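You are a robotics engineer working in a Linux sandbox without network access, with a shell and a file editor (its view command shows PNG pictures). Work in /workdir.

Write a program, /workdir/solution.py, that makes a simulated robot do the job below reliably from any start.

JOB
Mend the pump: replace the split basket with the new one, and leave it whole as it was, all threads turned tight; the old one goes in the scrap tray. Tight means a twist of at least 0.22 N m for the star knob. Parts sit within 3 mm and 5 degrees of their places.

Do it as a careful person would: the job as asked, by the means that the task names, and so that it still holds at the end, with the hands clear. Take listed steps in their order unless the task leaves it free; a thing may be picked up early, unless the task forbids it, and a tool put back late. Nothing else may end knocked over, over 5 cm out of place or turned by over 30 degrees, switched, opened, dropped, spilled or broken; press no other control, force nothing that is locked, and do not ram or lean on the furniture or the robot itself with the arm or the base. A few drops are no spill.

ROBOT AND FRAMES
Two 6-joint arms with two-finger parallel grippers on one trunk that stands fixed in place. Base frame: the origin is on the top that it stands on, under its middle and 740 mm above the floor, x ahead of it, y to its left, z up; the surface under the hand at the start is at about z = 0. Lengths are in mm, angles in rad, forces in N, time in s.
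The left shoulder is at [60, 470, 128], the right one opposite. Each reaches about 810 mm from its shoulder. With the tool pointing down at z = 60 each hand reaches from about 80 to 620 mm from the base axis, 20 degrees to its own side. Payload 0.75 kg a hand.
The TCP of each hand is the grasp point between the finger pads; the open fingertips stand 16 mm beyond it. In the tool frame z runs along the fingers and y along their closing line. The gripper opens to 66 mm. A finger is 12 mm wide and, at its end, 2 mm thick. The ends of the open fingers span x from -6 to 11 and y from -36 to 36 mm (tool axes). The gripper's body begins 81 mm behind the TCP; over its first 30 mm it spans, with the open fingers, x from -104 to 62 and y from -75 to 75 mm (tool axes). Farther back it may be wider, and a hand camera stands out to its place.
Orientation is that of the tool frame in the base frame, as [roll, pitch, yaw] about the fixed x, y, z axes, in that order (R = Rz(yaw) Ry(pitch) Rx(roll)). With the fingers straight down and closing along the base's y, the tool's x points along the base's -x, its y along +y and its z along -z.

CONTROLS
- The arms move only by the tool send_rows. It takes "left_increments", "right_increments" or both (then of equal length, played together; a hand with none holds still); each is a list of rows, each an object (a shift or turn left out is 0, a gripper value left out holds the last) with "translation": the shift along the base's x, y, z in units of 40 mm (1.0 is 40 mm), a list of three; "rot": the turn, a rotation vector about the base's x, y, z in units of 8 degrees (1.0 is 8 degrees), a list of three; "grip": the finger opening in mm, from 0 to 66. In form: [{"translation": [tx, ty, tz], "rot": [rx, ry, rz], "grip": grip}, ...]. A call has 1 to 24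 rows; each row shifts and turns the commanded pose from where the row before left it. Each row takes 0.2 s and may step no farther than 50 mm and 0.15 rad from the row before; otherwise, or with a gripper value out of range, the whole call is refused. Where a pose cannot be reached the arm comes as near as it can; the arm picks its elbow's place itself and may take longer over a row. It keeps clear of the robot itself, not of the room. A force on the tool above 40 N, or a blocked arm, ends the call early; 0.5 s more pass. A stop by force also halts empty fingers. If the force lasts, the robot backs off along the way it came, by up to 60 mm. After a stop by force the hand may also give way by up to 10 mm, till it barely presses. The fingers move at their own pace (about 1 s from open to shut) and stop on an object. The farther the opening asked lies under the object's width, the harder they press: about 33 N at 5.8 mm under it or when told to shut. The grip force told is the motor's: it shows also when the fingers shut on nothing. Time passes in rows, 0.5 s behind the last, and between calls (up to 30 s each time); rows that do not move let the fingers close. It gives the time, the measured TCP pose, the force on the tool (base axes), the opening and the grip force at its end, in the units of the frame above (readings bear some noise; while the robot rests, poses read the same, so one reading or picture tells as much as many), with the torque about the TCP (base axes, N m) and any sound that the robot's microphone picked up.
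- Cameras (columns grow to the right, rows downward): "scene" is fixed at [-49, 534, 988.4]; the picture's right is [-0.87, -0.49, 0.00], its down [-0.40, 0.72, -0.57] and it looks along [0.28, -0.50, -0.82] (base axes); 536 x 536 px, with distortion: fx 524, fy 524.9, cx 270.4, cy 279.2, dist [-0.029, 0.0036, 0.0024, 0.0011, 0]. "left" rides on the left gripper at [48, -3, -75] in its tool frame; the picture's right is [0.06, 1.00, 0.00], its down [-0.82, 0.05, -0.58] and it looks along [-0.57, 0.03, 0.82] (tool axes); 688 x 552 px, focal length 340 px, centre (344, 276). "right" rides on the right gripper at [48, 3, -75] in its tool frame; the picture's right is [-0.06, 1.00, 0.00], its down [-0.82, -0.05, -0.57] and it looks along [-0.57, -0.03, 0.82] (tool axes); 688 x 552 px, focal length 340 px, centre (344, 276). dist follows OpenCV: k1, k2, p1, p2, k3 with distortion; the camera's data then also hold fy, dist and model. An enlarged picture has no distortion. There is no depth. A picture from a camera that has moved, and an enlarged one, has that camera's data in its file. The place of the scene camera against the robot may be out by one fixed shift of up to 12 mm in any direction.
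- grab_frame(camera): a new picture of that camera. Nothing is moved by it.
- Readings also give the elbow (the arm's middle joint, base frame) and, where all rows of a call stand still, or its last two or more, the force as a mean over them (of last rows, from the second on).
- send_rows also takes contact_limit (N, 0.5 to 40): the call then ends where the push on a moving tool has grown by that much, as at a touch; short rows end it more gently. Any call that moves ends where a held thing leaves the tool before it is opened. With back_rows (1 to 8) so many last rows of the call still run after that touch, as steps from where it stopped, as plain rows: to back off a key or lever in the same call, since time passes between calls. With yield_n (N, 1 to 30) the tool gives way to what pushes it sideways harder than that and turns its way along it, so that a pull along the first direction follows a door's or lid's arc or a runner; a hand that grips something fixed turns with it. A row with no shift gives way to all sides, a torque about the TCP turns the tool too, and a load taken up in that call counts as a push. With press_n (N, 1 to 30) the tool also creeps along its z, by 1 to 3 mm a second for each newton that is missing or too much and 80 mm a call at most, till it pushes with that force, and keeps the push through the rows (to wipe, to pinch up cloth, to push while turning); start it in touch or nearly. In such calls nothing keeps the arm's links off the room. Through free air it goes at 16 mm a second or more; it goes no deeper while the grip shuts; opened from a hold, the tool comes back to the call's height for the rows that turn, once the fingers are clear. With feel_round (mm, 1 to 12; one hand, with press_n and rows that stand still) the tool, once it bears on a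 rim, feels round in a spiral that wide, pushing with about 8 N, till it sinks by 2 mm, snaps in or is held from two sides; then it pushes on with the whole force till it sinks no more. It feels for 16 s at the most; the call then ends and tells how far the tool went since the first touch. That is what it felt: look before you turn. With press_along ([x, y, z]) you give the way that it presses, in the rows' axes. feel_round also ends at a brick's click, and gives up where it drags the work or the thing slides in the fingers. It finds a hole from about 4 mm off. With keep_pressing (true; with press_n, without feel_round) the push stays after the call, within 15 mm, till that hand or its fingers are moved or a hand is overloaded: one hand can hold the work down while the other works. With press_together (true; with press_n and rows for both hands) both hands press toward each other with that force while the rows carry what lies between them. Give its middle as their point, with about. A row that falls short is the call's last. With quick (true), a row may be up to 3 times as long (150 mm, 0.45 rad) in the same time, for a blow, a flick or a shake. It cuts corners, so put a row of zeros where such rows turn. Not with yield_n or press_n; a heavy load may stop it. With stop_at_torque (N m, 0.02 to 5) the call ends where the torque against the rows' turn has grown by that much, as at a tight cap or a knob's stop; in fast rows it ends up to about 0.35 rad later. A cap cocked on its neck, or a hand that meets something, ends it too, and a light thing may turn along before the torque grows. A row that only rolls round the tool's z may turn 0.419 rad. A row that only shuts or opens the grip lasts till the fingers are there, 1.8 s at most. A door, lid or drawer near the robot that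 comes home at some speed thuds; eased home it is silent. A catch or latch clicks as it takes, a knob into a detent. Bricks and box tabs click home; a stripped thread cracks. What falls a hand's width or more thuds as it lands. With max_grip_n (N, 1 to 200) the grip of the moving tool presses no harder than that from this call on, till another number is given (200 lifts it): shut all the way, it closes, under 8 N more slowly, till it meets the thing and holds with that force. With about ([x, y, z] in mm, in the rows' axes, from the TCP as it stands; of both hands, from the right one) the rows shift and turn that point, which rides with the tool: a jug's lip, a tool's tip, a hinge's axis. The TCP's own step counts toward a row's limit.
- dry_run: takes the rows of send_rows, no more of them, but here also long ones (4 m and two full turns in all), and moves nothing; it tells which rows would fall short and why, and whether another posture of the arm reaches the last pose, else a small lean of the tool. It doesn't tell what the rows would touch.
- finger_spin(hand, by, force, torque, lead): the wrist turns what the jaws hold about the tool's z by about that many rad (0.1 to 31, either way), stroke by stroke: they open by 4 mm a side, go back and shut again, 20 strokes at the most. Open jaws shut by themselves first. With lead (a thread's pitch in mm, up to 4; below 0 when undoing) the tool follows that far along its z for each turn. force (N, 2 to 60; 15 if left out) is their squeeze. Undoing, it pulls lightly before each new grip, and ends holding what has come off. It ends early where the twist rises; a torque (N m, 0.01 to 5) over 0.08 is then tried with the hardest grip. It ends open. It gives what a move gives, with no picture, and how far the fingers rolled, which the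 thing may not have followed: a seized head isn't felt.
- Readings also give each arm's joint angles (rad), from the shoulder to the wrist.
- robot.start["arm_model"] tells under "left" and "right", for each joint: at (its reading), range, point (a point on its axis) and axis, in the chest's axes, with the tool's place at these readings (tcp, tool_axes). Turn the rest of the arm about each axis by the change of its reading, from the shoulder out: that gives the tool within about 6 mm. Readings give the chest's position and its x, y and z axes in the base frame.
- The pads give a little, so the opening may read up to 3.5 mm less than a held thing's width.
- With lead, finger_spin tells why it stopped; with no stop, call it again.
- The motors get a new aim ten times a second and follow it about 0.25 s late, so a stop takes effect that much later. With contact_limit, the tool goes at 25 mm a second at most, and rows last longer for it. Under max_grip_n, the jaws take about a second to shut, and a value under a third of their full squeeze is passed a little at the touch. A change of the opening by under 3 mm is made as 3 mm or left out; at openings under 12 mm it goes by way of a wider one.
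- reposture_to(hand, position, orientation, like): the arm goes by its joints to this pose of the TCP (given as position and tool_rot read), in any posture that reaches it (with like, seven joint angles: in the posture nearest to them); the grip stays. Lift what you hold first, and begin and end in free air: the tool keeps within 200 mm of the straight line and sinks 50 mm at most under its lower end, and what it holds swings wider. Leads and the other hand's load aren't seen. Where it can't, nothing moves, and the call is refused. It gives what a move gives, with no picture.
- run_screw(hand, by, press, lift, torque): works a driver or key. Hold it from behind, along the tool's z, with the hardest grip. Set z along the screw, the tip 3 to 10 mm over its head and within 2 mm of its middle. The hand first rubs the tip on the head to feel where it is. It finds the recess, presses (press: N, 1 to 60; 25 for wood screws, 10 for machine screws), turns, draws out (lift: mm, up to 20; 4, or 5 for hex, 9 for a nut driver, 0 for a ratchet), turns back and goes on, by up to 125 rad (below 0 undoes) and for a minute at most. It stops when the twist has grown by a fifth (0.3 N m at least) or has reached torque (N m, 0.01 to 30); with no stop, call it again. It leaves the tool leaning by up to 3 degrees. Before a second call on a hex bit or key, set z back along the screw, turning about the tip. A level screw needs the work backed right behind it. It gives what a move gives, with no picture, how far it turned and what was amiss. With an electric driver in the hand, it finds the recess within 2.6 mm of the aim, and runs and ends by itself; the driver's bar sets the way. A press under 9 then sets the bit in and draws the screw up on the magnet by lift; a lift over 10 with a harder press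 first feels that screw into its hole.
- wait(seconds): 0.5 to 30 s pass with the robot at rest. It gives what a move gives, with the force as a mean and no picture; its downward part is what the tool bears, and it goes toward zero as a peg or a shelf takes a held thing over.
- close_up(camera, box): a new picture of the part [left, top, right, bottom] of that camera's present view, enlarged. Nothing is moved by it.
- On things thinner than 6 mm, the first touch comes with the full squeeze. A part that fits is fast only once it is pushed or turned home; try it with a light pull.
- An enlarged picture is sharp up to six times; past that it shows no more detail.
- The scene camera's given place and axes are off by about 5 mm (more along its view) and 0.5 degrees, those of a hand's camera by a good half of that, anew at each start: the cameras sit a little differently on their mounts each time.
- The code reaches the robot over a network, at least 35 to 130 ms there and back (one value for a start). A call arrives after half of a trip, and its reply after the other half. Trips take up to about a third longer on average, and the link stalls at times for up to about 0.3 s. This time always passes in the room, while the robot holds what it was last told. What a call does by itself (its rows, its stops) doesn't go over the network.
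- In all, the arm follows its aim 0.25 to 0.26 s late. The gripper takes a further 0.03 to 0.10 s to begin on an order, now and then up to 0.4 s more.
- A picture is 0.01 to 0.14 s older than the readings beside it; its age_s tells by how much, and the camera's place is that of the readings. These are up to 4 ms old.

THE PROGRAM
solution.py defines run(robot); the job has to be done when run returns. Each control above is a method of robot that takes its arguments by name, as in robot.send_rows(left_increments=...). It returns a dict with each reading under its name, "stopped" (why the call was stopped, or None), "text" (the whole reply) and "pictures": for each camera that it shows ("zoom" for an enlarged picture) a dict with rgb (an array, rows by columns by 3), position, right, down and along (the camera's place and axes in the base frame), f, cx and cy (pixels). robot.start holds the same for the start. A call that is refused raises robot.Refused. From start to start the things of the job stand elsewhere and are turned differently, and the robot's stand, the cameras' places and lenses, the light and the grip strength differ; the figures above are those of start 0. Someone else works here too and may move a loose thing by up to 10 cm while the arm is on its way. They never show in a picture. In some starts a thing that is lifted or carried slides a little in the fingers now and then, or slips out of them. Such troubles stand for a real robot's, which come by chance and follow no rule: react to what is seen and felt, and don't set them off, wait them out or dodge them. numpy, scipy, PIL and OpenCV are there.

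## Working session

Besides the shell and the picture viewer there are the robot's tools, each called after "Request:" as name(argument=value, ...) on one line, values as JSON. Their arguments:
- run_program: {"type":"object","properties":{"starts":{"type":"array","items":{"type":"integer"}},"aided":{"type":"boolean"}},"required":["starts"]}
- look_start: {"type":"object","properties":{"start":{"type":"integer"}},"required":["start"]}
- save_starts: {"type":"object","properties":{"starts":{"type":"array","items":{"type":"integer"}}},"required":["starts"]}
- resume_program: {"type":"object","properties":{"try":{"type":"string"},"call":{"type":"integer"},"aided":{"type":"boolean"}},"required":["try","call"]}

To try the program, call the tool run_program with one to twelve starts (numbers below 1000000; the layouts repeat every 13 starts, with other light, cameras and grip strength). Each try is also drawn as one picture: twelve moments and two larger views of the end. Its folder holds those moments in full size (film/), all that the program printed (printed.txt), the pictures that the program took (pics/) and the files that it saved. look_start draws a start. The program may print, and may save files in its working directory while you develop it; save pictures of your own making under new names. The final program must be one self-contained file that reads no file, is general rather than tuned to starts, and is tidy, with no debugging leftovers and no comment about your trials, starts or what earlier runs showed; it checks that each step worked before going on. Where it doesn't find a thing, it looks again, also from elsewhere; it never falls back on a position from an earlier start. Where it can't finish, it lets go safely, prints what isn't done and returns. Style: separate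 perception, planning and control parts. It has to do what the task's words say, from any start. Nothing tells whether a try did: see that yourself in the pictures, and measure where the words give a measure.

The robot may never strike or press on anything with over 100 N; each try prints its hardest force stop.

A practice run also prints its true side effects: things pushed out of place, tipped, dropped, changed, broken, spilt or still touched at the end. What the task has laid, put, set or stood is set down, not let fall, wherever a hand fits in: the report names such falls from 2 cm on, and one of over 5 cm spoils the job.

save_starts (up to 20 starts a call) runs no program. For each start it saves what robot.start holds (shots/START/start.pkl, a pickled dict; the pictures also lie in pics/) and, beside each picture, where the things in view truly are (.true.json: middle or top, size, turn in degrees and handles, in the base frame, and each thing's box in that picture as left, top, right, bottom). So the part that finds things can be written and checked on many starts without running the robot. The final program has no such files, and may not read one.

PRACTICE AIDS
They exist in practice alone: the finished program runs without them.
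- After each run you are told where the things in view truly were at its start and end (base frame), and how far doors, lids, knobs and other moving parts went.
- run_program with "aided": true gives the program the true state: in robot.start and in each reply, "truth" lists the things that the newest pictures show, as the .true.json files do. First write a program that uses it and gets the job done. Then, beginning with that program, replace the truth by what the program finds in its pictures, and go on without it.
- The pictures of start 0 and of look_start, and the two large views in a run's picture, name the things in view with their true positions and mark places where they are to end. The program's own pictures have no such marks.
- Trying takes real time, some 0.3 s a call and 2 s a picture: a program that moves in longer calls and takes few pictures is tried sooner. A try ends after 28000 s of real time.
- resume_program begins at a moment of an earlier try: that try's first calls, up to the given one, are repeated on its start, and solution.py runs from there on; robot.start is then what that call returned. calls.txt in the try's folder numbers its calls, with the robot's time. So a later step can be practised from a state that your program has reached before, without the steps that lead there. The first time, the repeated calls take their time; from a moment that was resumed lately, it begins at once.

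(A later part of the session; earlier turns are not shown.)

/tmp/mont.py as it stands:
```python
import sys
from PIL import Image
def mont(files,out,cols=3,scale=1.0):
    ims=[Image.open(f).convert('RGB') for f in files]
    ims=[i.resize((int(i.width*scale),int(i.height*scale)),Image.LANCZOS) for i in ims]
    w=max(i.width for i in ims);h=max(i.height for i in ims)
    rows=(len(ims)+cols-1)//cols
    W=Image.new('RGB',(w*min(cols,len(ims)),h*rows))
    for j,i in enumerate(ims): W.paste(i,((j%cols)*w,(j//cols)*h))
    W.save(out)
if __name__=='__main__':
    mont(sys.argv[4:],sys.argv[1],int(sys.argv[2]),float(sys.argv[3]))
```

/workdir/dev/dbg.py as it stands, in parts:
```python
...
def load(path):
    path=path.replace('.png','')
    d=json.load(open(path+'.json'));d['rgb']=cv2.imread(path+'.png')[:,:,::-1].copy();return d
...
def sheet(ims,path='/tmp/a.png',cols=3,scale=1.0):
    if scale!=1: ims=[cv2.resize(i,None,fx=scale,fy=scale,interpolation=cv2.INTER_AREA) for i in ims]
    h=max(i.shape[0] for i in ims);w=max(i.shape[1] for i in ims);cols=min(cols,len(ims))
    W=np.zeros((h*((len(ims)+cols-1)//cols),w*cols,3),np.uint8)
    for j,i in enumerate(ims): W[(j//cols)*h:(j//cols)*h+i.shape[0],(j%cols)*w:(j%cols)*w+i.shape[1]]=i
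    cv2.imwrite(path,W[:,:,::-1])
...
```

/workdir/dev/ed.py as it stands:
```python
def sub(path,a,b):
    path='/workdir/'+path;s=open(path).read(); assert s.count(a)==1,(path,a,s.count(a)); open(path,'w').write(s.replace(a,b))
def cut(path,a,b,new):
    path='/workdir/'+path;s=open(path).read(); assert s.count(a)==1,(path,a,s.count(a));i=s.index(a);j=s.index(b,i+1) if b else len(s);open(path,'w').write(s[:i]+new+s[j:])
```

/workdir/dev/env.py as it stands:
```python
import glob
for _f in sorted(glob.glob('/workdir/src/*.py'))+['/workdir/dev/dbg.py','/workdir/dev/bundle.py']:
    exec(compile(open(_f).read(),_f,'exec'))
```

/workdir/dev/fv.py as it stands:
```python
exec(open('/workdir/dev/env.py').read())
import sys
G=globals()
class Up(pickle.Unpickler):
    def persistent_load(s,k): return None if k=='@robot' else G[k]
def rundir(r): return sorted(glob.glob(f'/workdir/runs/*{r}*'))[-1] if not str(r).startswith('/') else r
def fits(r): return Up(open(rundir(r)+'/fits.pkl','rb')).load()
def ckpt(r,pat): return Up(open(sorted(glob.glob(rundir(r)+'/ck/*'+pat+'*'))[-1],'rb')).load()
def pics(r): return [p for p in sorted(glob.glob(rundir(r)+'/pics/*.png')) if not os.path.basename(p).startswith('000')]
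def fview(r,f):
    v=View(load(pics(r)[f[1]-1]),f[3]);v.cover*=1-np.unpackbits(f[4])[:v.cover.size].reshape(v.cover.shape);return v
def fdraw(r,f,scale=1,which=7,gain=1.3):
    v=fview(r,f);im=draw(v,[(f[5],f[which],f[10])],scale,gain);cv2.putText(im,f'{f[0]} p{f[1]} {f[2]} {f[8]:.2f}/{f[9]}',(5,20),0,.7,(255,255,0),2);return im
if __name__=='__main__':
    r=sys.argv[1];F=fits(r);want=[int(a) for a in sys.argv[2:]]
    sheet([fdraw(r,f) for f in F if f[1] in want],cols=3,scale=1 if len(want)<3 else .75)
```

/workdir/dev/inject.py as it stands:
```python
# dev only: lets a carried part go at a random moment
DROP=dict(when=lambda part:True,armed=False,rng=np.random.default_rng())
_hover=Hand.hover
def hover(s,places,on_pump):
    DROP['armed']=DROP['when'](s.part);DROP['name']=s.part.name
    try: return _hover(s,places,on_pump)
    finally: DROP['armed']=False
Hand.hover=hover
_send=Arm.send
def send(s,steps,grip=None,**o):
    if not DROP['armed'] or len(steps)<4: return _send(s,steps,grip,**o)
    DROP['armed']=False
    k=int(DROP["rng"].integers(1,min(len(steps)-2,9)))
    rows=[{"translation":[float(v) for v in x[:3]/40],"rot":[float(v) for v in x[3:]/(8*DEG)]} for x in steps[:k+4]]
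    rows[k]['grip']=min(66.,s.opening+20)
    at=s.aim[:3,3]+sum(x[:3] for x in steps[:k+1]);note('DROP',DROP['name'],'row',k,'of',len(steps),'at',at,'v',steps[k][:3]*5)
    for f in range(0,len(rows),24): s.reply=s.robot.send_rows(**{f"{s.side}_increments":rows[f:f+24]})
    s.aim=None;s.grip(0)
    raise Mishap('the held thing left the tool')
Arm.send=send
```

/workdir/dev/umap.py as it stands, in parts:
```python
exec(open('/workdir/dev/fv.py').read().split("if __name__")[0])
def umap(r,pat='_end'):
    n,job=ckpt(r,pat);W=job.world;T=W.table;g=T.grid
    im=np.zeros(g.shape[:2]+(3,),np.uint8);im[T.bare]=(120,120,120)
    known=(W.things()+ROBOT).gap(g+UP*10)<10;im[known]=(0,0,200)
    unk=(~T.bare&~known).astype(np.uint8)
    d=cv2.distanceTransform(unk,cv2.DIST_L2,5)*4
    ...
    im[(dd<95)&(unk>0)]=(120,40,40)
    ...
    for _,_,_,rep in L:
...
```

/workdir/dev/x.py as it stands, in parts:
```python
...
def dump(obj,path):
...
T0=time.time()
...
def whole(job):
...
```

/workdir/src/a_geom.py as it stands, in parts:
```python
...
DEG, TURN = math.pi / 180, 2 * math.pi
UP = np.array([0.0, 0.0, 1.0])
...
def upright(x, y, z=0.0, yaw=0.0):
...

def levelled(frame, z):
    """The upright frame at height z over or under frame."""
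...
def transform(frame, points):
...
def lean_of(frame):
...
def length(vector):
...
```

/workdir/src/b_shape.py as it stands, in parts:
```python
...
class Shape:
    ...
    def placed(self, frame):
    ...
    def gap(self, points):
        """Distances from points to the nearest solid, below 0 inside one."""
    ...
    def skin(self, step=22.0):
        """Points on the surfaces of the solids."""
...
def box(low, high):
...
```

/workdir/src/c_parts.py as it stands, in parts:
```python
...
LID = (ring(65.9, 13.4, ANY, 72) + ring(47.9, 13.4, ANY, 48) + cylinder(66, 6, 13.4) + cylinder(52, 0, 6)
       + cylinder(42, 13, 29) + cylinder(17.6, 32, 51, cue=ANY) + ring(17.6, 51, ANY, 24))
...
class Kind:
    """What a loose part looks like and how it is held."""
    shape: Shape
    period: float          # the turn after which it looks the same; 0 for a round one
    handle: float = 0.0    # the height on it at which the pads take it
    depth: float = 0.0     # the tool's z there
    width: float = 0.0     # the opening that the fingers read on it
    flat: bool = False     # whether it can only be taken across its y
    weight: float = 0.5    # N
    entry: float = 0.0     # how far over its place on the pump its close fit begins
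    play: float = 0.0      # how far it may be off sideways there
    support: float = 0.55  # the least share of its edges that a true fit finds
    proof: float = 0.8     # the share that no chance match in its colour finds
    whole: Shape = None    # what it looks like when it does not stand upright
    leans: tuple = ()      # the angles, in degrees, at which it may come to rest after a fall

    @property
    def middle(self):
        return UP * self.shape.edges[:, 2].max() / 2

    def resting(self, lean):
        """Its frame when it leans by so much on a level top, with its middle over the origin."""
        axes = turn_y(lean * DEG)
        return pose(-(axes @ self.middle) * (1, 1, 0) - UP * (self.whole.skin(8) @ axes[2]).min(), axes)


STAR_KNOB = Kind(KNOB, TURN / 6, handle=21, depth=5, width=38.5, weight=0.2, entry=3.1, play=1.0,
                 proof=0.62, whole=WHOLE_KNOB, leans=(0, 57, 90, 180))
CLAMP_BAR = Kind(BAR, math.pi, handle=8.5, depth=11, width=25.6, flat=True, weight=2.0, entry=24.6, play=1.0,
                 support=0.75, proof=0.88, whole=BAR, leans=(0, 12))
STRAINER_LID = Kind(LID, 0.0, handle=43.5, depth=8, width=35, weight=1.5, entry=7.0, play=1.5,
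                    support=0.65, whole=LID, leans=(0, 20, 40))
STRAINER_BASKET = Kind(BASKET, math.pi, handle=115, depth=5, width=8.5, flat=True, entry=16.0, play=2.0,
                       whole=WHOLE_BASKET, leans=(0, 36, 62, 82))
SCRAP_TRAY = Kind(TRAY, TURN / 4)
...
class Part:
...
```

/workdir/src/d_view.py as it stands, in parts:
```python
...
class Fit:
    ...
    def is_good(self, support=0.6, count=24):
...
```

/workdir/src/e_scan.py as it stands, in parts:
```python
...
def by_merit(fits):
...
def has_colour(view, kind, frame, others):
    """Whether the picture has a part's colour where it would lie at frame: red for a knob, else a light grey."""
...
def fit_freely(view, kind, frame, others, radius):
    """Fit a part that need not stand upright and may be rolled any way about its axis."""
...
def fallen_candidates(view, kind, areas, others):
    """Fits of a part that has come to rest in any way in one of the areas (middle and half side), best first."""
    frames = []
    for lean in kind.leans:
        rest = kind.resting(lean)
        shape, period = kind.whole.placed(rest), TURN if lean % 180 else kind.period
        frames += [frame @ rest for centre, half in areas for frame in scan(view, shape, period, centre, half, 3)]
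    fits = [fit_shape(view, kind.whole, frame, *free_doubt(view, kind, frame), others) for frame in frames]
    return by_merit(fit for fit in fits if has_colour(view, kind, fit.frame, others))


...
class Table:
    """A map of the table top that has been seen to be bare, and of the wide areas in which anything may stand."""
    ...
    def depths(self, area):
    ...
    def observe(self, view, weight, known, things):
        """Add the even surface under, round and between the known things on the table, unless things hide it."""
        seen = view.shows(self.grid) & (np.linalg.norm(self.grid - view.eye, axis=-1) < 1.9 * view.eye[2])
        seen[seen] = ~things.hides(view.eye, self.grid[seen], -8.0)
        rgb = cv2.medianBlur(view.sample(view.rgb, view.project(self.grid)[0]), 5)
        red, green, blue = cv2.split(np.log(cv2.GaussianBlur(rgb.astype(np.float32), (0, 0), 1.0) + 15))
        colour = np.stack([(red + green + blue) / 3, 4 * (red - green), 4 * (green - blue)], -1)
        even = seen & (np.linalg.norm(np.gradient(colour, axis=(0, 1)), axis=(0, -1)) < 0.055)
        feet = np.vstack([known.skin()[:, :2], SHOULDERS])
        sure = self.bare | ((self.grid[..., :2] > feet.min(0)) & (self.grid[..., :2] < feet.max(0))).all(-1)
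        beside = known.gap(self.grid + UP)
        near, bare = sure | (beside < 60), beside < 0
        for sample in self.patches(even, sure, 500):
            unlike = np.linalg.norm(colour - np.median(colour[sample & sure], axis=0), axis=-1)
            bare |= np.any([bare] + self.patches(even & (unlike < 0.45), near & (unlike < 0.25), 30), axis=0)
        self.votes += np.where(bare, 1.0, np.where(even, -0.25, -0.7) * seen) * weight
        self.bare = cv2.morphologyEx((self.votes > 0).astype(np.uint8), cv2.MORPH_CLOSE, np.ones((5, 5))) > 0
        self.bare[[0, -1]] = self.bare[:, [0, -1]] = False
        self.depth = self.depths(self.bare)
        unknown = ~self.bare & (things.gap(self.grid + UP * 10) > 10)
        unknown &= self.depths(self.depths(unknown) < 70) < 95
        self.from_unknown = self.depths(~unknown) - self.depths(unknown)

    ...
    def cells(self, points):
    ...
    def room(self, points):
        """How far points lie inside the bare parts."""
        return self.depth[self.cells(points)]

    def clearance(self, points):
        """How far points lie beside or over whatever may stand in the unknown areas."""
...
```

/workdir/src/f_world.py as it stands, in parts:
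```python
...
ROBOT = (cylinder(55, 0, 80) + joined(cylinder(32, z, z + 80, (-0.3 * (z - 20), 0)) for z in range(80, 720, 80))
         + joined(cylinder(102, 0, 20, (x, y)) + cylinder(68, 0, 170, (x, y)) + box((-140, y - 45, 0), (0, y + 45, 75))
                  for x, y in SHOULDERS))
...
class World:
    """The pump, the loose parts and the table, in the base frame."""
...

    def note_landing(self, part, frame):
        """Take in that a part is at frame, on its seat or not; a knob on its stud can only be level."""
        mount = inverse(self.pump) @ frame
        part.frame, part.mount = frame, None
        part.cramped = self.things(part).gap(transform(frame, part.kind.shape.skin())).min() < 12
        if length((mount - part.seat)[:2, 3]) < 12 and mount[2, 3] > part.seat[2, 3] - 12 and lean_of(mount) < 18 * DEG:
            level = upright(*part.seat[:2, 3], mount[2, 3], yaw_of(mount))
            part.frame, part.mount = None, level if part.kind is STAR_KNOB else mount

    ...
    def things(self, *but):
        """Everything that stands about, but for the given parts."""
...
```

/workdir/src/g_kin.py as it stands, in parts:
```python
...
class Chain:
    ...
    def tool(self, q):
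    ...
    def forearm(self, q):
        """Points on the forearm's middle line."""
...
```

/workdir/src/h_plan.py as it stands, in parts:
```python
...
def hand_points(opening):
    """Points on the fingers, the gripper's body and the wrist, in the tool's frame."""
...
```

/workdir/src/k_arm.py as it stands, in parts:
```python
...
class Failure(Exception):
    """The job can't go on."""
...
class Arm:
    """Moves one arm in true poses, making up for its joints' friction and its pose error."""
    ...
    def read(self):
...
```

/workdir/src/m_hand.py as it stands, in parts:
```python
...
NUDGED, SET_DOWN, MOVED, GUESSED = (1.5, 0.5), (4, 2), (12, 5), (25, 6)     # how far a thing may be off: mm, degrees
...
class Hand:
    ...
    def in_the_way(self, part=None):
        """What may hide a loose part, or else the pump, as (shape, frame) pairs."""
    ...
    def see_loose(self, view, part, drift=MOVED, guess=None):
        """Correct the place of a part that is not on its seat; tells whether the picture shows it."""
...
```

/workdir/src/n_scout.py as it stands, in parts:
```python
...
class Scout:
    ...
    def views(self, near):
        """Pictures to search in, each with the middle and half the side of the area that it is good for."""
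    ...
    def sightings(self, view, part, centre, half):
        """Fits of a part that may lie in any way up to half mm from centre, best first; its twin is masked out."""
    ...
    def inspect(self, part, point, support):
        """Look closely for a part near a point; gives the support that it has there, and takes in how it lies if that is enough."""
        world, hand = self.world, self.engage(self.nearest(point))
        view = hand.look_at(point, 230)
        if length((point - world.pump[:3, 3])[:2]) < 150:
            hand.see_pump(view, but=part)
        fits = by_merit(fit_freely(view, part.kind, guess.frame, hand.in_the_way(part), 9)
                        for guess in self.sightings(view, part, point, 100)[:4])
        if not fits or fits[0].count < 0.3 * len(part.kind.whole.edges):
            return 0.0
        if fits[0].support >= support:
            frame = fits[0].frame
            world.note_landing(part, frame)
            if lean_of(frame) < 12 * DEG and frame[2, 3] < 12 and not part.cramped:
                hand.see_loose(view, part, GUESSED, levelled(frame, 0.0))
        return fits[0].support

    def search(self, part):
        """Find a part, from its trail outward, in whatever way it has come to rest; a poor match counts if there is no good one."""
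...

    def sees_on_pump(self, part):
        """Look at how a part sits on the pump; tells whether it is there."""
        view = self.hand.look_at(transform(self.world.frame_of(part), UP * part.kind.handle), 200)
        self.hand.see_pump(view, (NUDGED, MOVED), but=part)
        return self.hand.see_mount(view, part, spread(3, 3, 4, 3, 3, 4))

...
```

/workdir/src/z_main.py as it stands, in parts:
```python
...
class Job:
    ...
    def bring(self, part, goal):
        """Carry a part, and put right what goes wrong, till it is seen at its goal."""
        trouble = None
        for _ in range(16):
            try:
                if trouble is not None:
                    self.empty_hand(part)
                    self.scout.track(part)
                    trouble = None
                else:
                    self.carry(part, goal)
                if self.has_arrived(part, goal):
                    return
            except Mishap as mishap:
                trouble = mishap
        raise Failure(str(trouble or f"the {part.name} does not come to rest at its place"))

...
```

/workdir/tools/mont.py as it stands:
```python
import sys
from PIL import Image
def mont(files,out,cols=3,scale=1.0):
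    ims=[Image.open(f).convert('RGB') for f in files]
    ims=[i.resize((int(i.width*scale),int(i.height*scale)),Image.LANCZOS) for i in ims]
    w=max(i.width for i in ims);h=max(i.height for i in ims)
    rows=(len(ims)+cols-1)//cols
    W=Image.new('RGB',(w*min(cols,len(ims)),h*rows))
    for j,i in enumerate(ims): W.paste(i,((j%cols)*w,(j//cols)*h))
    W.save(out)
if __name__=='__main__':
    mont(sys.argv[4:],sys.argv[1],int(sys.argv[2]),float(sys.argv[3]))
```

```bash
cd /workdir; grep -h "WATCH leaflet" runs/032_start117/notes.txt runs/032_start126/notes.txt; cat /tmp/clr.py | head -30; cat > /tmp/lf.py <<'EOF'
exec(open('/workdir/dev/fv.py').read().split("if __name__")[0])
# least distance between our hands/forearms and the true leaflet box, per call
r=sys.argv[1];L=pickle.load(open(rundir(r)+'/log.pkl','rb'));n,J=ckpt(r,'_end');D=Up(open(rundir(r)+'/drives.pkl','rb')).load()
seen=[]
for n,name,k,rep in L:
    tr=rep.get('truth');tr=tr['things'] if isinstance(tr,dict) else tr or []
    for t in tr:
        if t['name']=='leaflet' and (not seen or seen[-1][1]!=t['centre']): seen.append((n,t['centre'],t['yaw'],t.get('size')))
        if t['name']=='leaflet': last=n;
        if t['name']=='leaflet' and len(seen)==1: last0=n
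print(seen,'last seen unmoved',last0)
c,y,sz=seen[0][1:];B=box(-np.array(sz)/2,np.array(sz)/2).placed(upright(*c,y*DEG));out=[]
for d in D:
    ch=J.planner.chains[d['side']]
    if not len(d['aims']): continue
    g=min(min(B.gap(transform(ch.tool(q),hand_points(50.))).min(),B.gap(ch.forearm(q)).min()-35) for q in d['aims'][::2])
    if g<15: out.append((d['n'],d['side'],round(g),np.round(ch.tool(d['due'])[:3,3])))
print(out[:20])
EOF
for r in 033_start140 032_start117 032_start126; do python3 /tmp/lf.py $r; done
```

```text
 372         WATCH leaflet [529. 191. 133.] -> [526. 206. 133.] -93.0 0
 387         WATCH leaflet [529. 191. 133.] -> [599. 199. 133.] -80.0 0
 161         WATCH leaflet [647. 344. 133.] -> [693. 339. 133.] -102.0 0
exec(open('/workdir/dev/fv.py').read().split("if __name__")[0])
# least distance of hand and forearm from the true leaflet (as a box) and from the mapped unknown areas, over all drives
for r in sorted(glob.glob('/workdir/runs/030_start*')):
    log=pickle.load(open(r+'/log.pkl','rb'));lf=None
    for n,name,k,x in log:
        T=x.get('truth');T=T['things'] if isinstance(T,dict) else T
        for t in T or []:
            if t['name']=='leaflet' and lf is None: lf=t
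    job=Up(open(sorted(glob.glob(r+'/ck/*'))[0],'rb')).load()[1];D=Up(open(r+'/drives.pkl','rb')).load()
    worst=[]
    for d in D:
        ch=job.hands[d['side']].arm.chain;m=1e9
        for q in d['aims'][::2]:
            _,j,tool=ch.links(q);c=transform(tool,hand_points(60)[::3])
            m=min(m,job.world.table.clearance(c).min(),job.world.table.clearance(np.linspace(j[2],j[3],7)).min()-40)
        worst.append((m,d['n']))
    worst.sort();print(r[-8:],int(r.split('start')[1])%13,lf and lf['centre'],[(int(a),b) for a,b in worst[:6]],sum(a<0 for a,b in worst))
[(1, [624.0, 262.0, 133.0], -86.0, [420.0, 193.0, 265.0]), (388, [599.0, 269.0, 133.0], -92.0, [420.0, 193.0, 265.0])] last seen unmoved 387
[(379, 'right', 8, array([523., -17.,  50.])), (381, 'right', -10, array([537.,  -4.,  20.])), (382, 'right', -9, array([537.,  -4.,  20.])), (383, 'right', -8, array([537.,  -4.,  20.])), (384, 'right', -8, array([537.,  -4.,  20.])), (386, 'right', -7, array([537.,  -4.,  60.])), (389, 'right', 3, array([205., -82., 267.]))]
[(1, [529.0, 191.0, 133.0], -92.0, [420.0, 193.0, 265.0]), (372, [526.0, 206.0, 133.0], -93.0, [420.0, 193.0, 265.0]), (374, [526.0, 207.0, 133.0], -93.0, [420.0, 193.0, 265.0]), (387, [599.0, 199.0, 133.0], -80.0, [420.0, 193.0, 265.0]), (390, [603.0, 200.0, 133.0], -79.0, [420.0, 193.0, 265.0])] last seen unmoved 371
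[(369, 'right', 15, array([370.,  -5., 250.])), (372, 'right', -48, array([425.,  38.,  99.])), (375, 'right', -39, array([432.,   8., 116.])), (376, 'right', -25, array([ 298., -472.,  344.])), (379, 'left', 7, array([356.,  99., 201.])), (387, 'left', -96, array([424.,  97.,  80.])), (390, 'left', -96, array([440., 109., 112.])), (391, 'left', -87, array([261., 144., 311.]))]
[(2, [647.0, 344.0, 133.0], -95.0, [420.0, 193.0, 265.0]), (161, [693.0, 339.0, 133.0], -102.0, [420.0, 193.0, 265.0])] last seen unmoved 160
[(161, 'left', -96, array([677., 452., 131.])), (163, 'left', -95, array([298., 475., 344.]))]
```

```bash
cd /workdir; python3 dev/umap.py 032_start126 032_start117 033_start140; cp /tmp/a.png /tmp/b.png; grep -E "^ *(15[5-9]|16[01]) " runs/032_start126/notes.txt | cut -c1-200 | head; python3 tools/mont.py /tmp/c.png 3 0.9 runs/032_start126/pics/000_scene.png runs/032_start117/pics/000_scene.png runs/033_start140/pics/000_scene.png
```

```text
 155       swept left 1 p [299.8 469.7 344.5] [-0.1 -0.3 -0.5 -0.1  0.1 -0.1] F [0.1, -0.2, 0.8] tw -0.01 w 65.8 0.1
 156       swept right 1 p [ 244.  -314.3  346.4] [ 0.2  1.5  1.4  0.4 -0.2  0.2] F [1.9, 0.3, 2.4] tw 0.03 w 66.0 0.0
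 157      sightings [ 382.7 -209.5    0. ] 300 pic 52 0.67/21 [160.9 -17.3 187.7  86.9  57.1] | 0.50/26 [161.  -25.9 188.6  93.3  89.6] | 0.36/58 [146.8 -36.5 183.5  71.5  89.9]
 158      sightings [200.   0.   0.] 520 pic 53 0.79/106 [220.3 438.3  15.7  10.9   2. ] | 0.77/115 [227.2 434.2  17.2 135.6  54.6] | 0.76/121 [219.3 435.7  18.3  41.5  54. ]
 159       swept right 1 p [ 297.9 -469.5  345.8] [-2.   0.5  0.8 -0.1 -0.2 -0. ] F [-1.2, -0.1, -0.1] tw -0.02 w 66.0 0.0
 160      sightings [469.6 480.9   0. ] 300 pic 54 0.53/155 [752.3 447.5   5.9   4.    2. ] | 0.53/158 [761.6 443.3  13.8   4.7  94.3] | 0.52/151 [ 752.8  460.1   17.4 -121.6   56.7]
 161         WATCH leaflet [647. 344. 133.] -> [693. 339. 133.] -102.0 0
 161       swept left 1 p [678.8 451.6 144.1] [-0.9  1.7  9.7 -0.1 -0.9 -0.1] F [-5.2, 0.0, 1.3] tw -0.02 w 65.8 0.1
```

View /tmp/b.png

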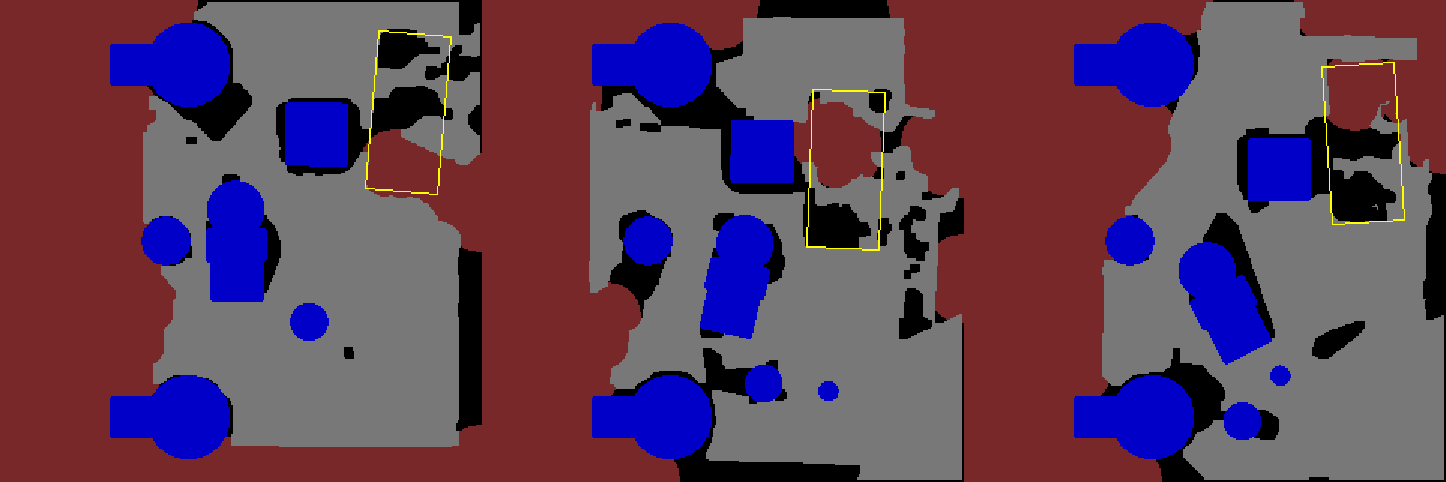

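View /tmp/c.png

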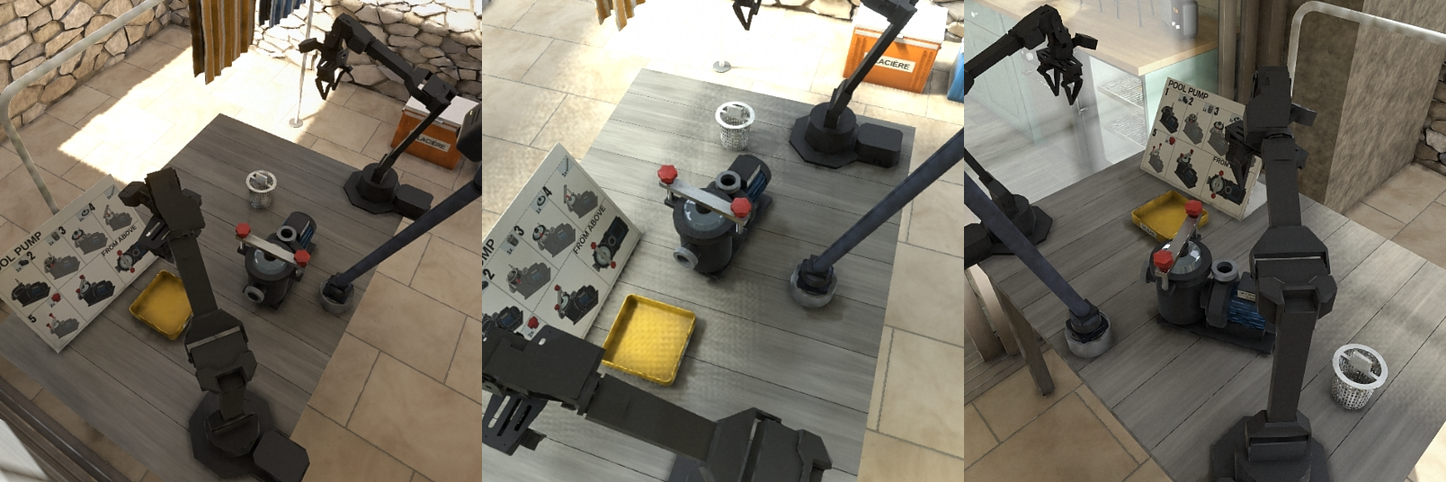

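```bash
cd /workdir; cat > /tmp/um.py <<'EOF'
exec(open('/workdir/dev/fv.py').read().split("if __name__")[0])
import os
if not os.path.exists('/tmp/maps.pkl'):
    M=[]
    for r in sorted(glob.glob('/workdir/runs/02[5-9]_start*')+glob.glob('/workdir/runs/03[023]_start*')):
        try:
            J=Up(open(sorted(glob.glob(r+'/ck/*star_knob_table*'))[0],'rb')).load()[1]
            lf=None
            for n,name,k,x in pickle.load(open(r+'/log.pkl','rb')):
                T=x.get('truth');T=T['things'] if isinstance(T,dict) else T
                for t in T or []:
                    if t['name']=='leaflet' and lf is None: lf=t
            W=J.world;T=W.table
            M.append((r[-12:],int(r.split('start')[1])%13,T.bare,(W.things()+ROBOT).gap(T.grid+UP*10)>10,lf,[W.pump[:3,3],W.new.frame[:3,3],W.tray.frame[:3,3]]))
        except Exception as e: pass
    pickle.dump(M,open('/tmp/maps.pkl','wb'))
M=pickle.load(open('/tmp/maps.pkl','rb'));T=Table();print(len(M))
def unk(bare,free,c,w=70):
    u=~bare&free
    if c: u=(T.depths(T.depths(~u)<=c)>c)&free
    u&=T.depths(T.depths(u)<w)<w+25
    return u
for c,w in ((0,70),(20,70),(30,70),(40,70),(50,70),(40,80)):
    miss=[];cl=[];area=[]
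    for r,lay,bare,free,lf,parts in M:
        u=unk(bare,free,c,w);T.from_unknown=T.depths(~u)-T.depths(u)
        cl.append([T.clearance(p) for p in parts]);area.append((~u&bare).sum()*16e-6)
        if lf:
            P=transform(upright(*lf['centre'][:2],0,lf['yaw']*DEG),[(x,y,0) for x in np.linspace(-210,210,15) for y in np.linspace(-90,90,7)])
            miss.append((round(float(T.clearance(P).max())),r))
    miss.sort(reverse=True);cl=np.array(cl)
    print(c,w,'miss',miss[:7],'n>40:',sum(m>40 for m,_ in miss),'of',len(miss),'| clearance<60:',(cl<60).sum(0),'area %.3f'%np.mean(area))
EOF
time python3 /tmp/um.py
```

```text
66
0 70 miss [(389, '/030_start94'), (277, '032_start126'), (256, '033_start140'), (220, '/029_start83'), (177, '032_start117'), (149, '/027_start62'), (93, '/027_start58')] n>40: 11 of 66 | clearance<60: [0 9 0] area 0.610
20 70 miss [(389, '/030_start94'), (229, '032_start126'), (181, '/029_start83'), (169, '032_start117'), (129, '/027_start62'), (52, '/025_start33'), (48, '033_start133')] n>40: 8 of 66 | clearance<60: [0 9 0] area 0.604
30 70 miss [(175, '032_start126'), (169, '/030_start94'), (109, '032_start117'), (52, '/025_start33'), (48, '033_start133'), (47, '033_start140'), (40, '/027_start62')] n>40: 6 of 66 | clearance<60: [ 0 10  0] area 0.598
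40 70 miss [(169, '/030_start94'), (94, '032_start117'), (48, '/025_start33'), (47, '033_start133'), (44, '032_start126'), (43, '033_start140'), (38, '/027_start62')] n>40: 6 of 66 | clearance<60: [ 0 13  0] area 0.589
50 70 miss [(165, '/030_start94'), (49, '032_start117'), (47, '033_start133'), (46, '/025_start33'), (43, '033_start140'), (39, '/027_start62'), (32, '033_start132')] n>40: 5 of 66 | clearance<60: [ 0 13  0] area 0.581
40 80 miss [(205, '032_start126'), (174, '/030_start94'), (121, '032_start117'), (68, '033_start140'), (48, '/025_start33'), (47, '033_start133'), (38, '/027_start62')] n>40: 6 of 66 | clearance<60: [ 0 12  0] area 0.590
real	0m28.297s
user	0m25.159s
sys	0m2.431s
```

```bash
cd /workdir; cat > /tmp/um2.py <<'EOF'
src=open('/tmp/um.py').read().split('for c,w in')[0];exec(src)
ims=[]
for r,lay,bare,free,lf,parts in M:
    if any(k in r for k in sys.argv[2:]):
        u=unk(bare,free,int(sys.argv[1]));im=np.zeros(bare.shape+(3,),np.uint8);im[bare]=120;im[u]=(120,40,40);im[u&bare]=(170,90,90);im[~free]=(0,0,200)
        P=transform(upright(*lf['centre'][:2],0,lf['yaw']*DEG),[(-210,-96,0),(210,-96,0),(210,96,0),(-210,96,0)])
        cv2.polylines(im,[((P[:,:2]-T.grid[0,0,:2])/4).astype(np.int32)],True,(255,255,0));im=im[::-1].copy();cv2.putText(im,r[-8:],(5,20),0,.6,(255,255,255),1);ims.append(im)
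sheet(ims,cols=4,scale=1.1)
EOF
python3 /tmp/um2.py 45 start94 start117 start133 start33 start140 start62 start126 start83
```

```text
66
```

View /tmp/a.png

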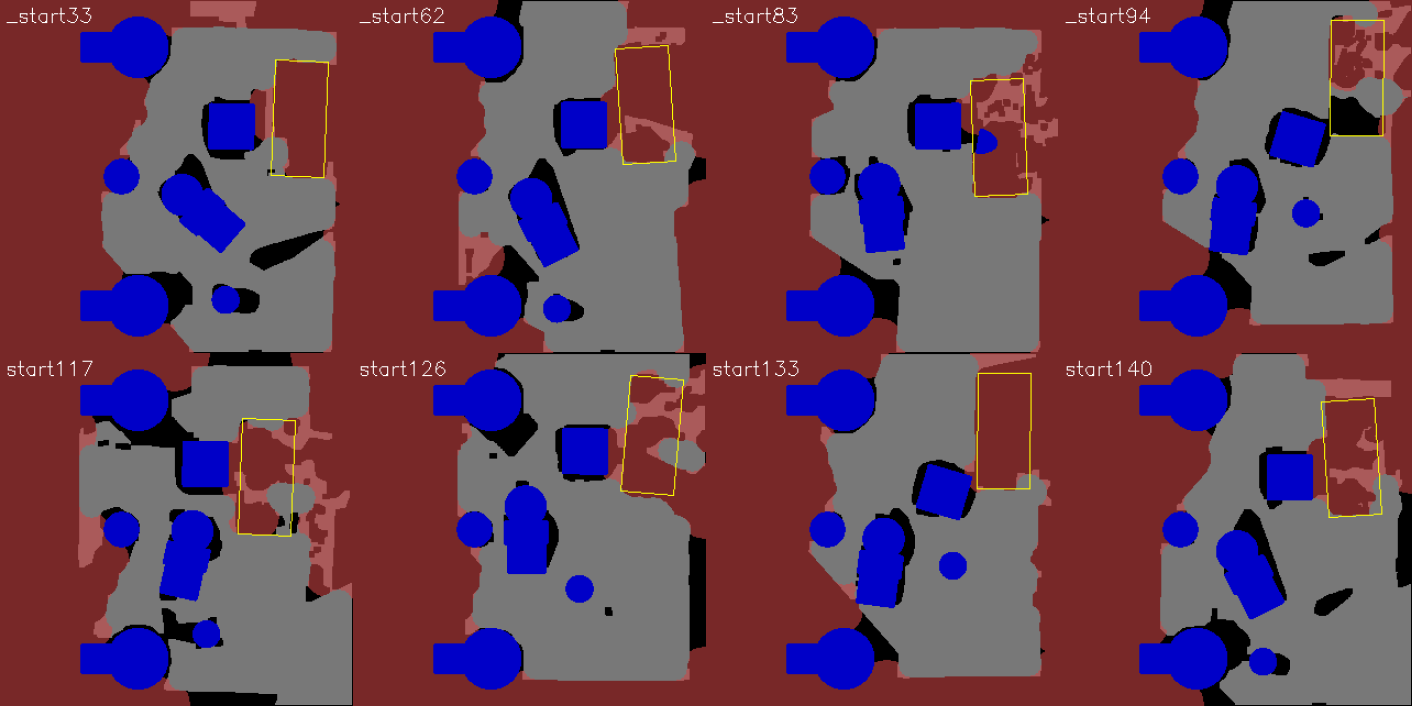

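```bash
cd /workdir; sed -i 's/for c,w in .*/for c,w in ((45,70),(45,60),(45,55),(45,50),(55,60)):/' /tmp/um.py; sed -i "s/(cl<60).sum(0),/(cl<60).sum(0),'<100',(cl<100).sum(0),/" /tmp/um.py; python3 /tmp/um.py
```

```text
66
45 70 miss [(169, '/030_start94'), (54, '032_start117'), (48, '/025_start33'), (47, '033_start133'), (44, '032_start126'), (43, '033_start140'), (38, '/027_start62')] n>40: 6 of 66 | clearance<60: [ 0 13  0] <100 [ 6 14 58] area 0.584
45 60 miss [(58, '/030_start94'), (49, '032_start117'), (48, '/025_start33'), (47, '033_start133'), (44, '032_start126'), (43, '033_start140'), (38, '/027_start62')] n>40: 6 of 66 | clearance<60: [ 0 14  0] <100 [ 7 15 60] area 0.583
45 55 miss [(58, '/030_start94'), (48, '/025_start33'), (47, '033_start133'), (46, '032_start117'), (44, '032_start126'), (43, '033_start140'), (38, '/027_start62')] n>40: 6 of 66 | clearance<60: [ 0 16  0] <100 [ 8 18 61] area 0.582
45 50 miss [(58, '/030_start94'), (48, '/025_start33'), (47, '033_start133'), (46, '032_start117'), (44, '032_start126'), (43, '033_start140'), (38, '/027_start62')] n>40: 6 of 66 | clearance<60: [ 0 16  0] <100 [10 18 61] area 0.581
55 60 miss [(58, '/030_start94'), (46, '/025_start33'), (43, '033_start140'), (41, '033_start133'), (39, '032_start117'), (32, '033_start132'), (30, '/029_start83')] n>40: 4 of 66 | clearance<60: [ 0 15  0] <100 [19 16 60] area 0.574
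```

```bash
cd /workdir; cat > /tmp/e4.py <<'EOF'
exec(open('/workdir/dev/ed.py').read())
sub('src/e_scan.py','''        unknown = ~self.bare & (things.gap(self.grid + UP * 10) > 10)
        unknown &= self.depths(self.depths(unknown) < 70) < 95
''','''        free = things.gap(self.grid + UP * 10) > 10
        unknown = free & (self.depths(self.depths(self.bare | ~free) <= 45) > 45)     # narrow bare strips may be part of a thing
        unknown &= self.depths(self.depths(unknown) < 60) < 85                        # small patches are shade or grain
''')
sub('src/e_scan.py','        return self.depth[self.cells(points)]','        return np.minimum(self.depth[self.cells(points)], self.from_unknown[self.cells(points)])')
EOF
python3 /tmp/e4.py; cat > /tmp/pl.py <<'EOF'
exec(open('/workdir/dev/fv.py').read().split("if __name__")[0])
import re,ast
out={}
for d in sorted(glob.glob('/workdir/runs/03[023]_start*')):
    try: F=fits(d)
    except Exception as e: continue
    L=open(d+'/notes.txt').read().split('\n')
    for i,l in enumerate(L):
        if 'INSPECT' not in l: continue
        n=int(l[:4]);fs=[f for f in F if f[0]==n and f[2]=='free']
        if not fs: continue
        f=max(fs,key=lambda f:f[8]**3*math.sqrt(f[9]))
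        m=re.search(r'(\w+ \w+) believed (.*) true (.*)',L[i+1]);T=ast.literal_eval(m[3])
        kind={'knob':STAR_KNOB,'bar':CLAMP_BAR,'lid':STRAINER_LID,'basket':STRAINER_BASKET}[m[1].split()[1]]
        c=transform(f[7],kind.middle);dist=min([length(c-t[0]) for t in T],default=999)
        if f[8]<0.62 or f[9]<0.3*len(kind.whole.edges): continue
        lost=d[-3:] in('131','138','137') and n>{'131':351,'138':461,'137':297}[d[-3:]]
        if not T and not lost: continue
        pts=transform(f[7],kind.whole.skin(8));gap=f[10][0][0].gap(pts).min()
        if not has_colour(fview(d,f),kind,f[7],f[10]): continue
        out.setdefault((m[1].split()[1],'true' if dist<25 else 'false'),[]).append((f[8],f[9],pts[:,2].min(),gap,lean_of(f[7])/DEG,d.split('start')[1]+':'+str(n),f,d))
for k,v in sorted(out.items()):
    v.sort(key=lambda x:x[0],reverse=k[1]=='false')
    if k[1]=='true': print(k,len(v),'z range on table',[round(x) for x in np.percentile([x[2] for x in v if x[3]>15],[0,100])],'gaps',sorted(round(x[3]) for x in v)[:6])
    else: print(k,len(v))
    print('    '+' | '.join('%.2f/%d z%d g%d l%d %s'%x[:6] for x in v[:24 if k[0]=='basket' else 8]))
sheet([fdraw(x[7],x[6]) for x in out['basket','false'][:40:3][:8]+out['basket','true'][:4]],cols=4,scale=.55)
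EOF
time python3 /tmp/pl.py
```

```text
('bar', 'false') 2
    0.77/113 z16 g-2 l19 117:219 | 0.67/114 z200 g37 l5 136:225
('bar', 'true') 25 z range on table [-3, 3] gaps [-5, -3, -2, 3, 8, 20]
    0.93/107 z1 g61 l2 134:238 | 0.97/114 z0 g33 l4 135:389 | 0.99/92 z207 g-1 l2 136:229 | 1.00/66 z207 g-2 l0 117:221 | 1.00/110 z-1 g8 l0 117:248 | 1.00/93 z-3 g43 l0 117:273 | 1.00/78 z-1 g44 l1 119:303 | 1.00/92 z0 g38 l0 121:470
('basket', 'false') 79
    0.75/212 z46 g53 l70 131:459 | 0.74/211 z-4 g86 l72 138:1014 | 0.74/197 z109 g-13 l65 138:1145 | 0.73/208 z-6 g140 l31 131:474 | 0.73/226 z101 g-13 l65 138:487 | 0.72/281 z8 g26 l56 131:645 | 0.72/222 z99 g-14 l66 138:563 | 0.72/204 z-7 g85 l72 138:1024 | 0.72/293 z4 g-3 l68 117:363 | 0.71/196 z104 g-14 l66 138:751 | 0.71/223 z-14 g-28 l73 138:550 | 0.71/101 z172 g-4 l78 131:396 | 0.71/146 z67 g-26 l52 136:485 | 0.71/234 z116 g-13 l67 138:959 | 0.71/196 z102 g-13 l65 138:942 | 0.71/110 z55 g-57 l89 125:406 | 0.71/213 z-5 g85 l72 138:1102 | 0.71/237 z13 g54 l73 131:404 | 0.71/127 z165 g7 l1 136:769 | 0.71/106 z42 g-34 l88 131:377 | 0.70/225 z100 g-13 l65 138:540 | 0.70/225 z104 g-13 l65 138:907 | 0.70/238 z100 g-13 l66 138:619 | 0.70/246 z-3 g52 l71 131:527
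('basket', 'true') 34 z range on table [-8, 1] gaps [-67, -66, -65, -3, -2, 13]
    0.70/218 z0 g60 l80 134:462 | 0.70/252 z-4 g60 l80 134:535 | 0.71/284 z-4 g26 l81 136:575 | 0.72/300 z-6 g110 l80 136:794 | 0.72/279 z-6 g13 l81 136:316 | 0.74/285 z-2 g34 l81 136:465 | 0.75/221 z51 g-66 l1 134:296 | 0.76/113 z51 g-66 l1 134:299 | 0.76/275 z-5 g27 l81 136:606 | 0.77/286 z-1 g14 l81 136:395 | 0.77/272 z-6 g27 l81 136:662 | 0.77/288 z0 g123 l81 138:438 | 0.78/267 z0 g34 l81 136:551 | 0.78/267 z0 g34 l81 136:542 | 0.79/301 z-2 g110 l81 136:715 | 0.79/222 z0 g12 l1 91:314 | 0.79/287 z-2 g55 l81 136:421 | 0.79/199 z0 g123 l81 138:440 | 0.80/199 z0 g124 l81 138:436 | 0.81/296 z-7 g115 l81 136:820 | 0.81/279 z-7 g55 l81 136:835 | 0.81/214 z0 g-2 l12 121:323 | 0.82/224 z0 g81 l0 138:337 | 0.83/235 z0 g69 l0 103:288
('knob', 'true') 43 z range on table [0, 11] gaps [-2, 0, 1, 2, 15, 34]
    0.64/149 z8 g103 l91 126:146 | 0.64/133 z5 g93 l178 128:172 | 0.67/132 z6 g92 l178 126:84 | 0.69/133 z5 g90 l179 126:106 | 0.73/158 z3 g69 l90 126:134 | 0.74/155 z5 g1 l56 116:88 | 0.75/138 z4 g102 l176 131:138 | 0.75/136 z3 g87 l179 140:480
('lid', 'false') 59
    0.81/150 z154 g-10 l0 137:714 | 0.81/98 z157 g-7 l2 137:328 | 0.80/150 z154 g-10 l0 137:696 | 0.80/94 z145 g-18 l8 137:348 | 0.79/144 z156 g-8 l0 137:657 | 0.79/71 z151 g-13 l2 137:543 | 0.79/150 z154 g-10 l0 137:346 | 0.78/69 z159 g-5 l3 137:498
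('lid', 'true') 27 z range on table [-1, 1] gaps [-13, -13, -7, -6, -6, -6]
    0.68/144 z0 g70 l0 124:256 | 0.78/97 z0 g71 l0 124:288 | 0.84/141 z0 g70 l0 124:397 | 0.89/142 z0 g70 l0 124:390 | 0.89/137 z0 g-6 l0 120:295 | 0.91/157 z0 g36 l0 120:321 | 0.91/160 z0 g89 l0 117:331 | 0.91/160 z-1 g12 l0 123:353
real	0m11.124s
user	0m8.161s
sys	0m1.787s
```

View /tmp/a.png

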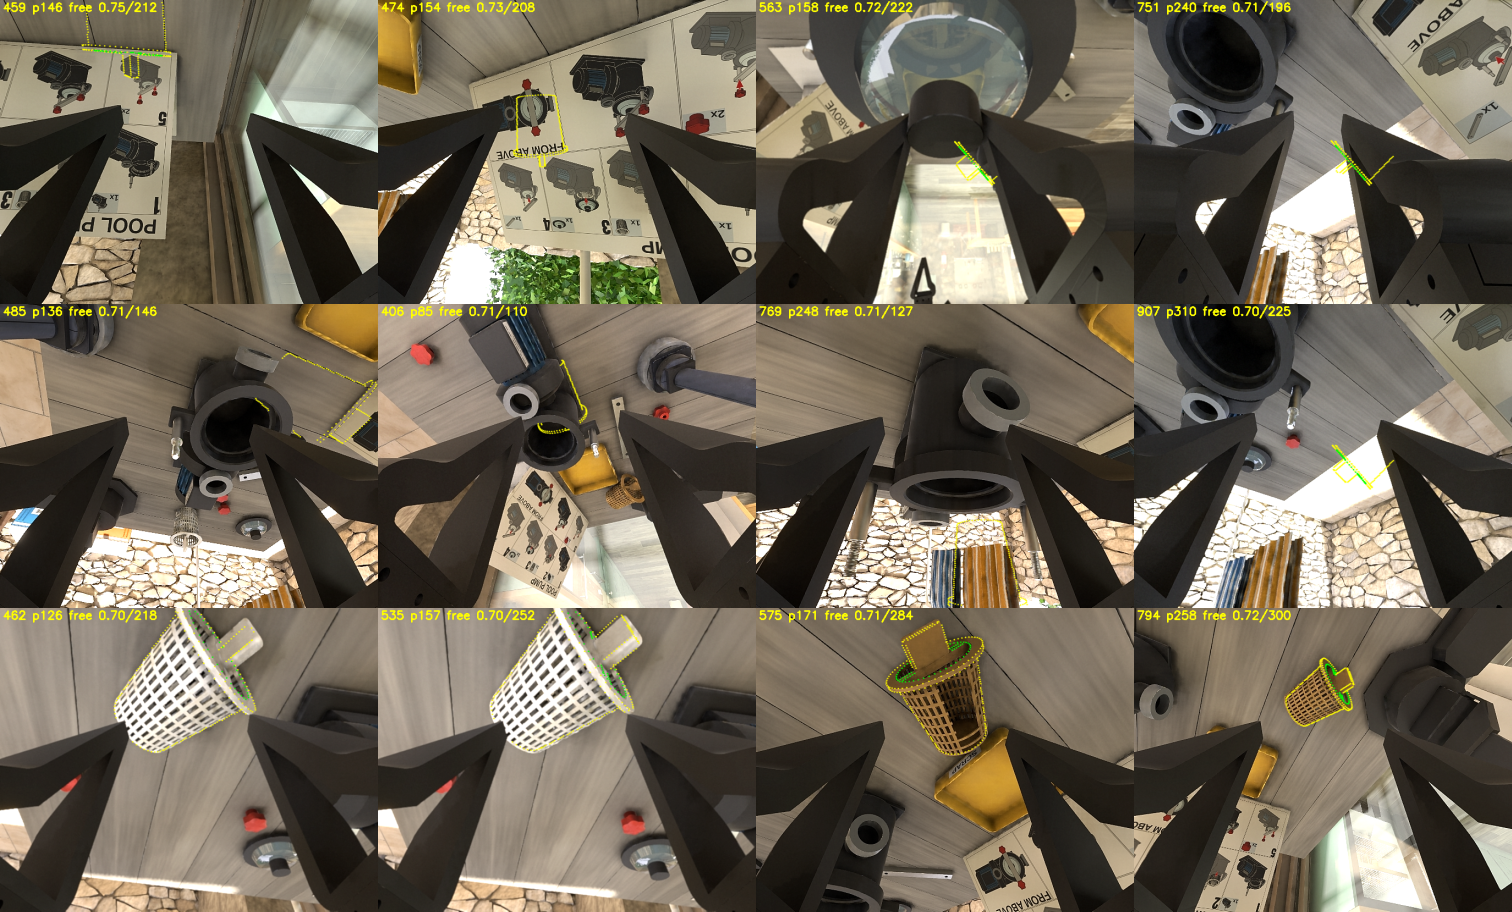

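```bash
cd /workdir; cat > /tmp/e5.py <<'EOF'
exec(open('/workdir/dev/ed.py').read())
sub('src/c_parts.py','''    leans: tuple = ()      # the angles, in degrees, at which it may come to rest after a fall
''','''    leans: tuple = ()      # the angles, in degrees, at which it may lie on a level top
    props: tuple = ()      # more angles at which to look for it, propped on other things
''')
sub('src/c_parts.py','    proof: float = 0.8     # the share that no chance match in its colour finds','    proof: float = 0.7     # the share that a chance match hardly finds')
sub('src/c_parts.py','leans=(0, 12))','leans=(0,), props=(12,))')
sub('src/c_parts.py','support=0.65, whole=LID, leans=(0, 20, 40))','support=0.65, proof=0.84, whole=LID, leans=(0,), props=(20, 40))')
sub('src/c_parts.py','leans=(0, 36, 62, 82))','leans=(0, 82), props=(36, 62))')
sub('src/e_scan.py','for lean in kind.leans:','for lean in kind.leans + kind.props:')
sub('src/f_world.py','    def note_landing(','''    def could_rest(self, part, frame):
        """Whether a part could lie still at frame: in the pot, against another thing, or on the table alone."""
        points = transform(frame, part.kind.whole.skin(8))
        gap = (self.things(part) + ROBOT).gap(points).min()
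        if gap < 12:
            return gap > -11 or length((transform(frame, part.kind.middle) - self.pump[:3, 3])[:2]) < 30
        return abs(points[:, 2].min()) < 16 and any(abs(lean_of(frame) / DEG - lean) < 7 for lean in part.kind.leans)

    def note_landing(''')
cut('src/n_scout.py','        fits = by_merit(fit_freely','    def sees_on_pump','''        fits = [fit_freely(view, part.kind, guess.frame, hand.in_the_way(part), 9) for guess in self.sightings(view, part, point, 100)[:4]]
        fits = by_merit(fit for fit in fits if fit.count > 0.3 * len(part.kind.whole.edges) and world.could_rest(part, fit.frame))
        if fits and fits[0].support >= support:
            frame = fits[0].frame
            world.note_landing(part, frame)
            if lean_of(frame) < 12 * DEG and frame[2, 3] < 12 and not part.cramped:
                hand.see_loose(view, part, GUESSED, levelled(frame, 0.0))
        return fits[0].support if fits else 0.0

    def search(self, part):
        """Find a part, from its trail outward, in whatever way it has come to rest; a poor match counts if there is no good one."""
        kind, tried = part.kind, {}
        for view, centre, half in self.views(part.trail):
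            for guess in self.sightings(view, part, centre, half)[:6]:
                point = transform(guess.frame, kind.middle)
                if guess.is_good(0.45, 40) and self.world.table.clearance(point) > -30 and all(length(point - other) > 60 for other in tried):
                    tried[tuple(point)] = 0.0
                    with suppress(Mishap):
                        tried[tuple(point)] = self.inspect(part, point, kind.proof)
                    if tried[tuple(point)] >= kind.proof:
                        return
        fair = kind.support + 0.05
        for point in sorted(tried, key=tried.get, reverse=True):
            if tried[point] >= fair and self.inspect(part, np.array(point), fair) >= fair:
                return
        raise Failure(f"the {part.name} is nowhere to be seen")

''')
sub('src/z_main.py','for _ in range(16):','for _ in range(12):')
EOF
python3 /tmp/e5.py; cat >> dev/inject.py <<'EOF'
_view=Arm.view
def view(s):
    if time.time()-T0>3600: raise Failure('dev: out of real time')
    return _view(s)
Arm.view=view
EOF
cat > /tmp/pl2.py <<'EOF'
src=open('/tmp/pl.py').read().split('for k,v in sorted(out')[0];exec(src)
PU={}
for k,v in sorted(out.items()):
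    res=[]
    for x in v:
        f,d=x[6:];kind={'knob':STAR_KNOB,'bar':CLAMP_BAR,'lid':STRAINER_LID,'basket':STRAINER_BASKET}[k[0]]
        if d not in PU: PU[d]=ckpt(d,'_end')[1].world.pump
        W=World();W.pump=PU[d];W.things=lambda p:f[10][0][0]
        if W.could_rest(Part('x',kind),f[7])==(k[1]=='false'): res.append(x)
    res.sort(key=lambda x:-x[0]);print(k,len(v),'wrongly kept' if k[1]=='false' else 'wrongly dropped',len(res),' | '.join('%.2f/%d z%d g%d l%d %s'%x[:6] for x in res[:8]))
EOF
python3 /tmp/pl2.py
```

```text
('bar', 'false') 2 wrongly kept 1 0.77/113 z16 g-2 l19 117:219
('bar', 'true') 25 wrongly dropped 0 
('basket', 'false') 79 wrongly kept 25 0.72/293 z4 g-3 l68 117:363 | 0.71/101 z172 g-4 l78 131:396 | 0.71/127 z165 g7 l1 136:769 | 0.69/203 z107 g-9 l65 138:702 | 0.69/202 z-2 g-3 l83 120:235 | 0.69/220 z71 g-8 l66 136:363 | 0.68/257 z159 g6 l65 138:522 | 0.68/263 z114 g-3 l62 138:1047
('basket', 'true') 34 wrongly dropped 0 
('knob', 'true') 43 wrongly dropped 2 0.87/143 z4 g117 l8 135:362 | 0.87/146 z5 g93 l9 123:583
('lid', 'false') 59 wrongly kept 59 0.81/150 z154 g-10 l0 137:714 | 0.81/98 z157 g-7 l2 137:328 | 0.80/150 z154 g-10 l0 137:696 | 0.80/94 z145 g-18 l8 137:348 | 0.79/144 z156 g-8 l0 137:657 | 0.79/71 z151 g-13 l2 137:543 | 0.79/150 z154 g-10 l0 137:346 | 0.78/69 z159 g-5 l3 137:498
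('lid', 'true') 27 wrongly dropped 2 0.94/143 z151 g-13 l41 121:238 | 0.92/144 z151 g-13 l41 121:262
```

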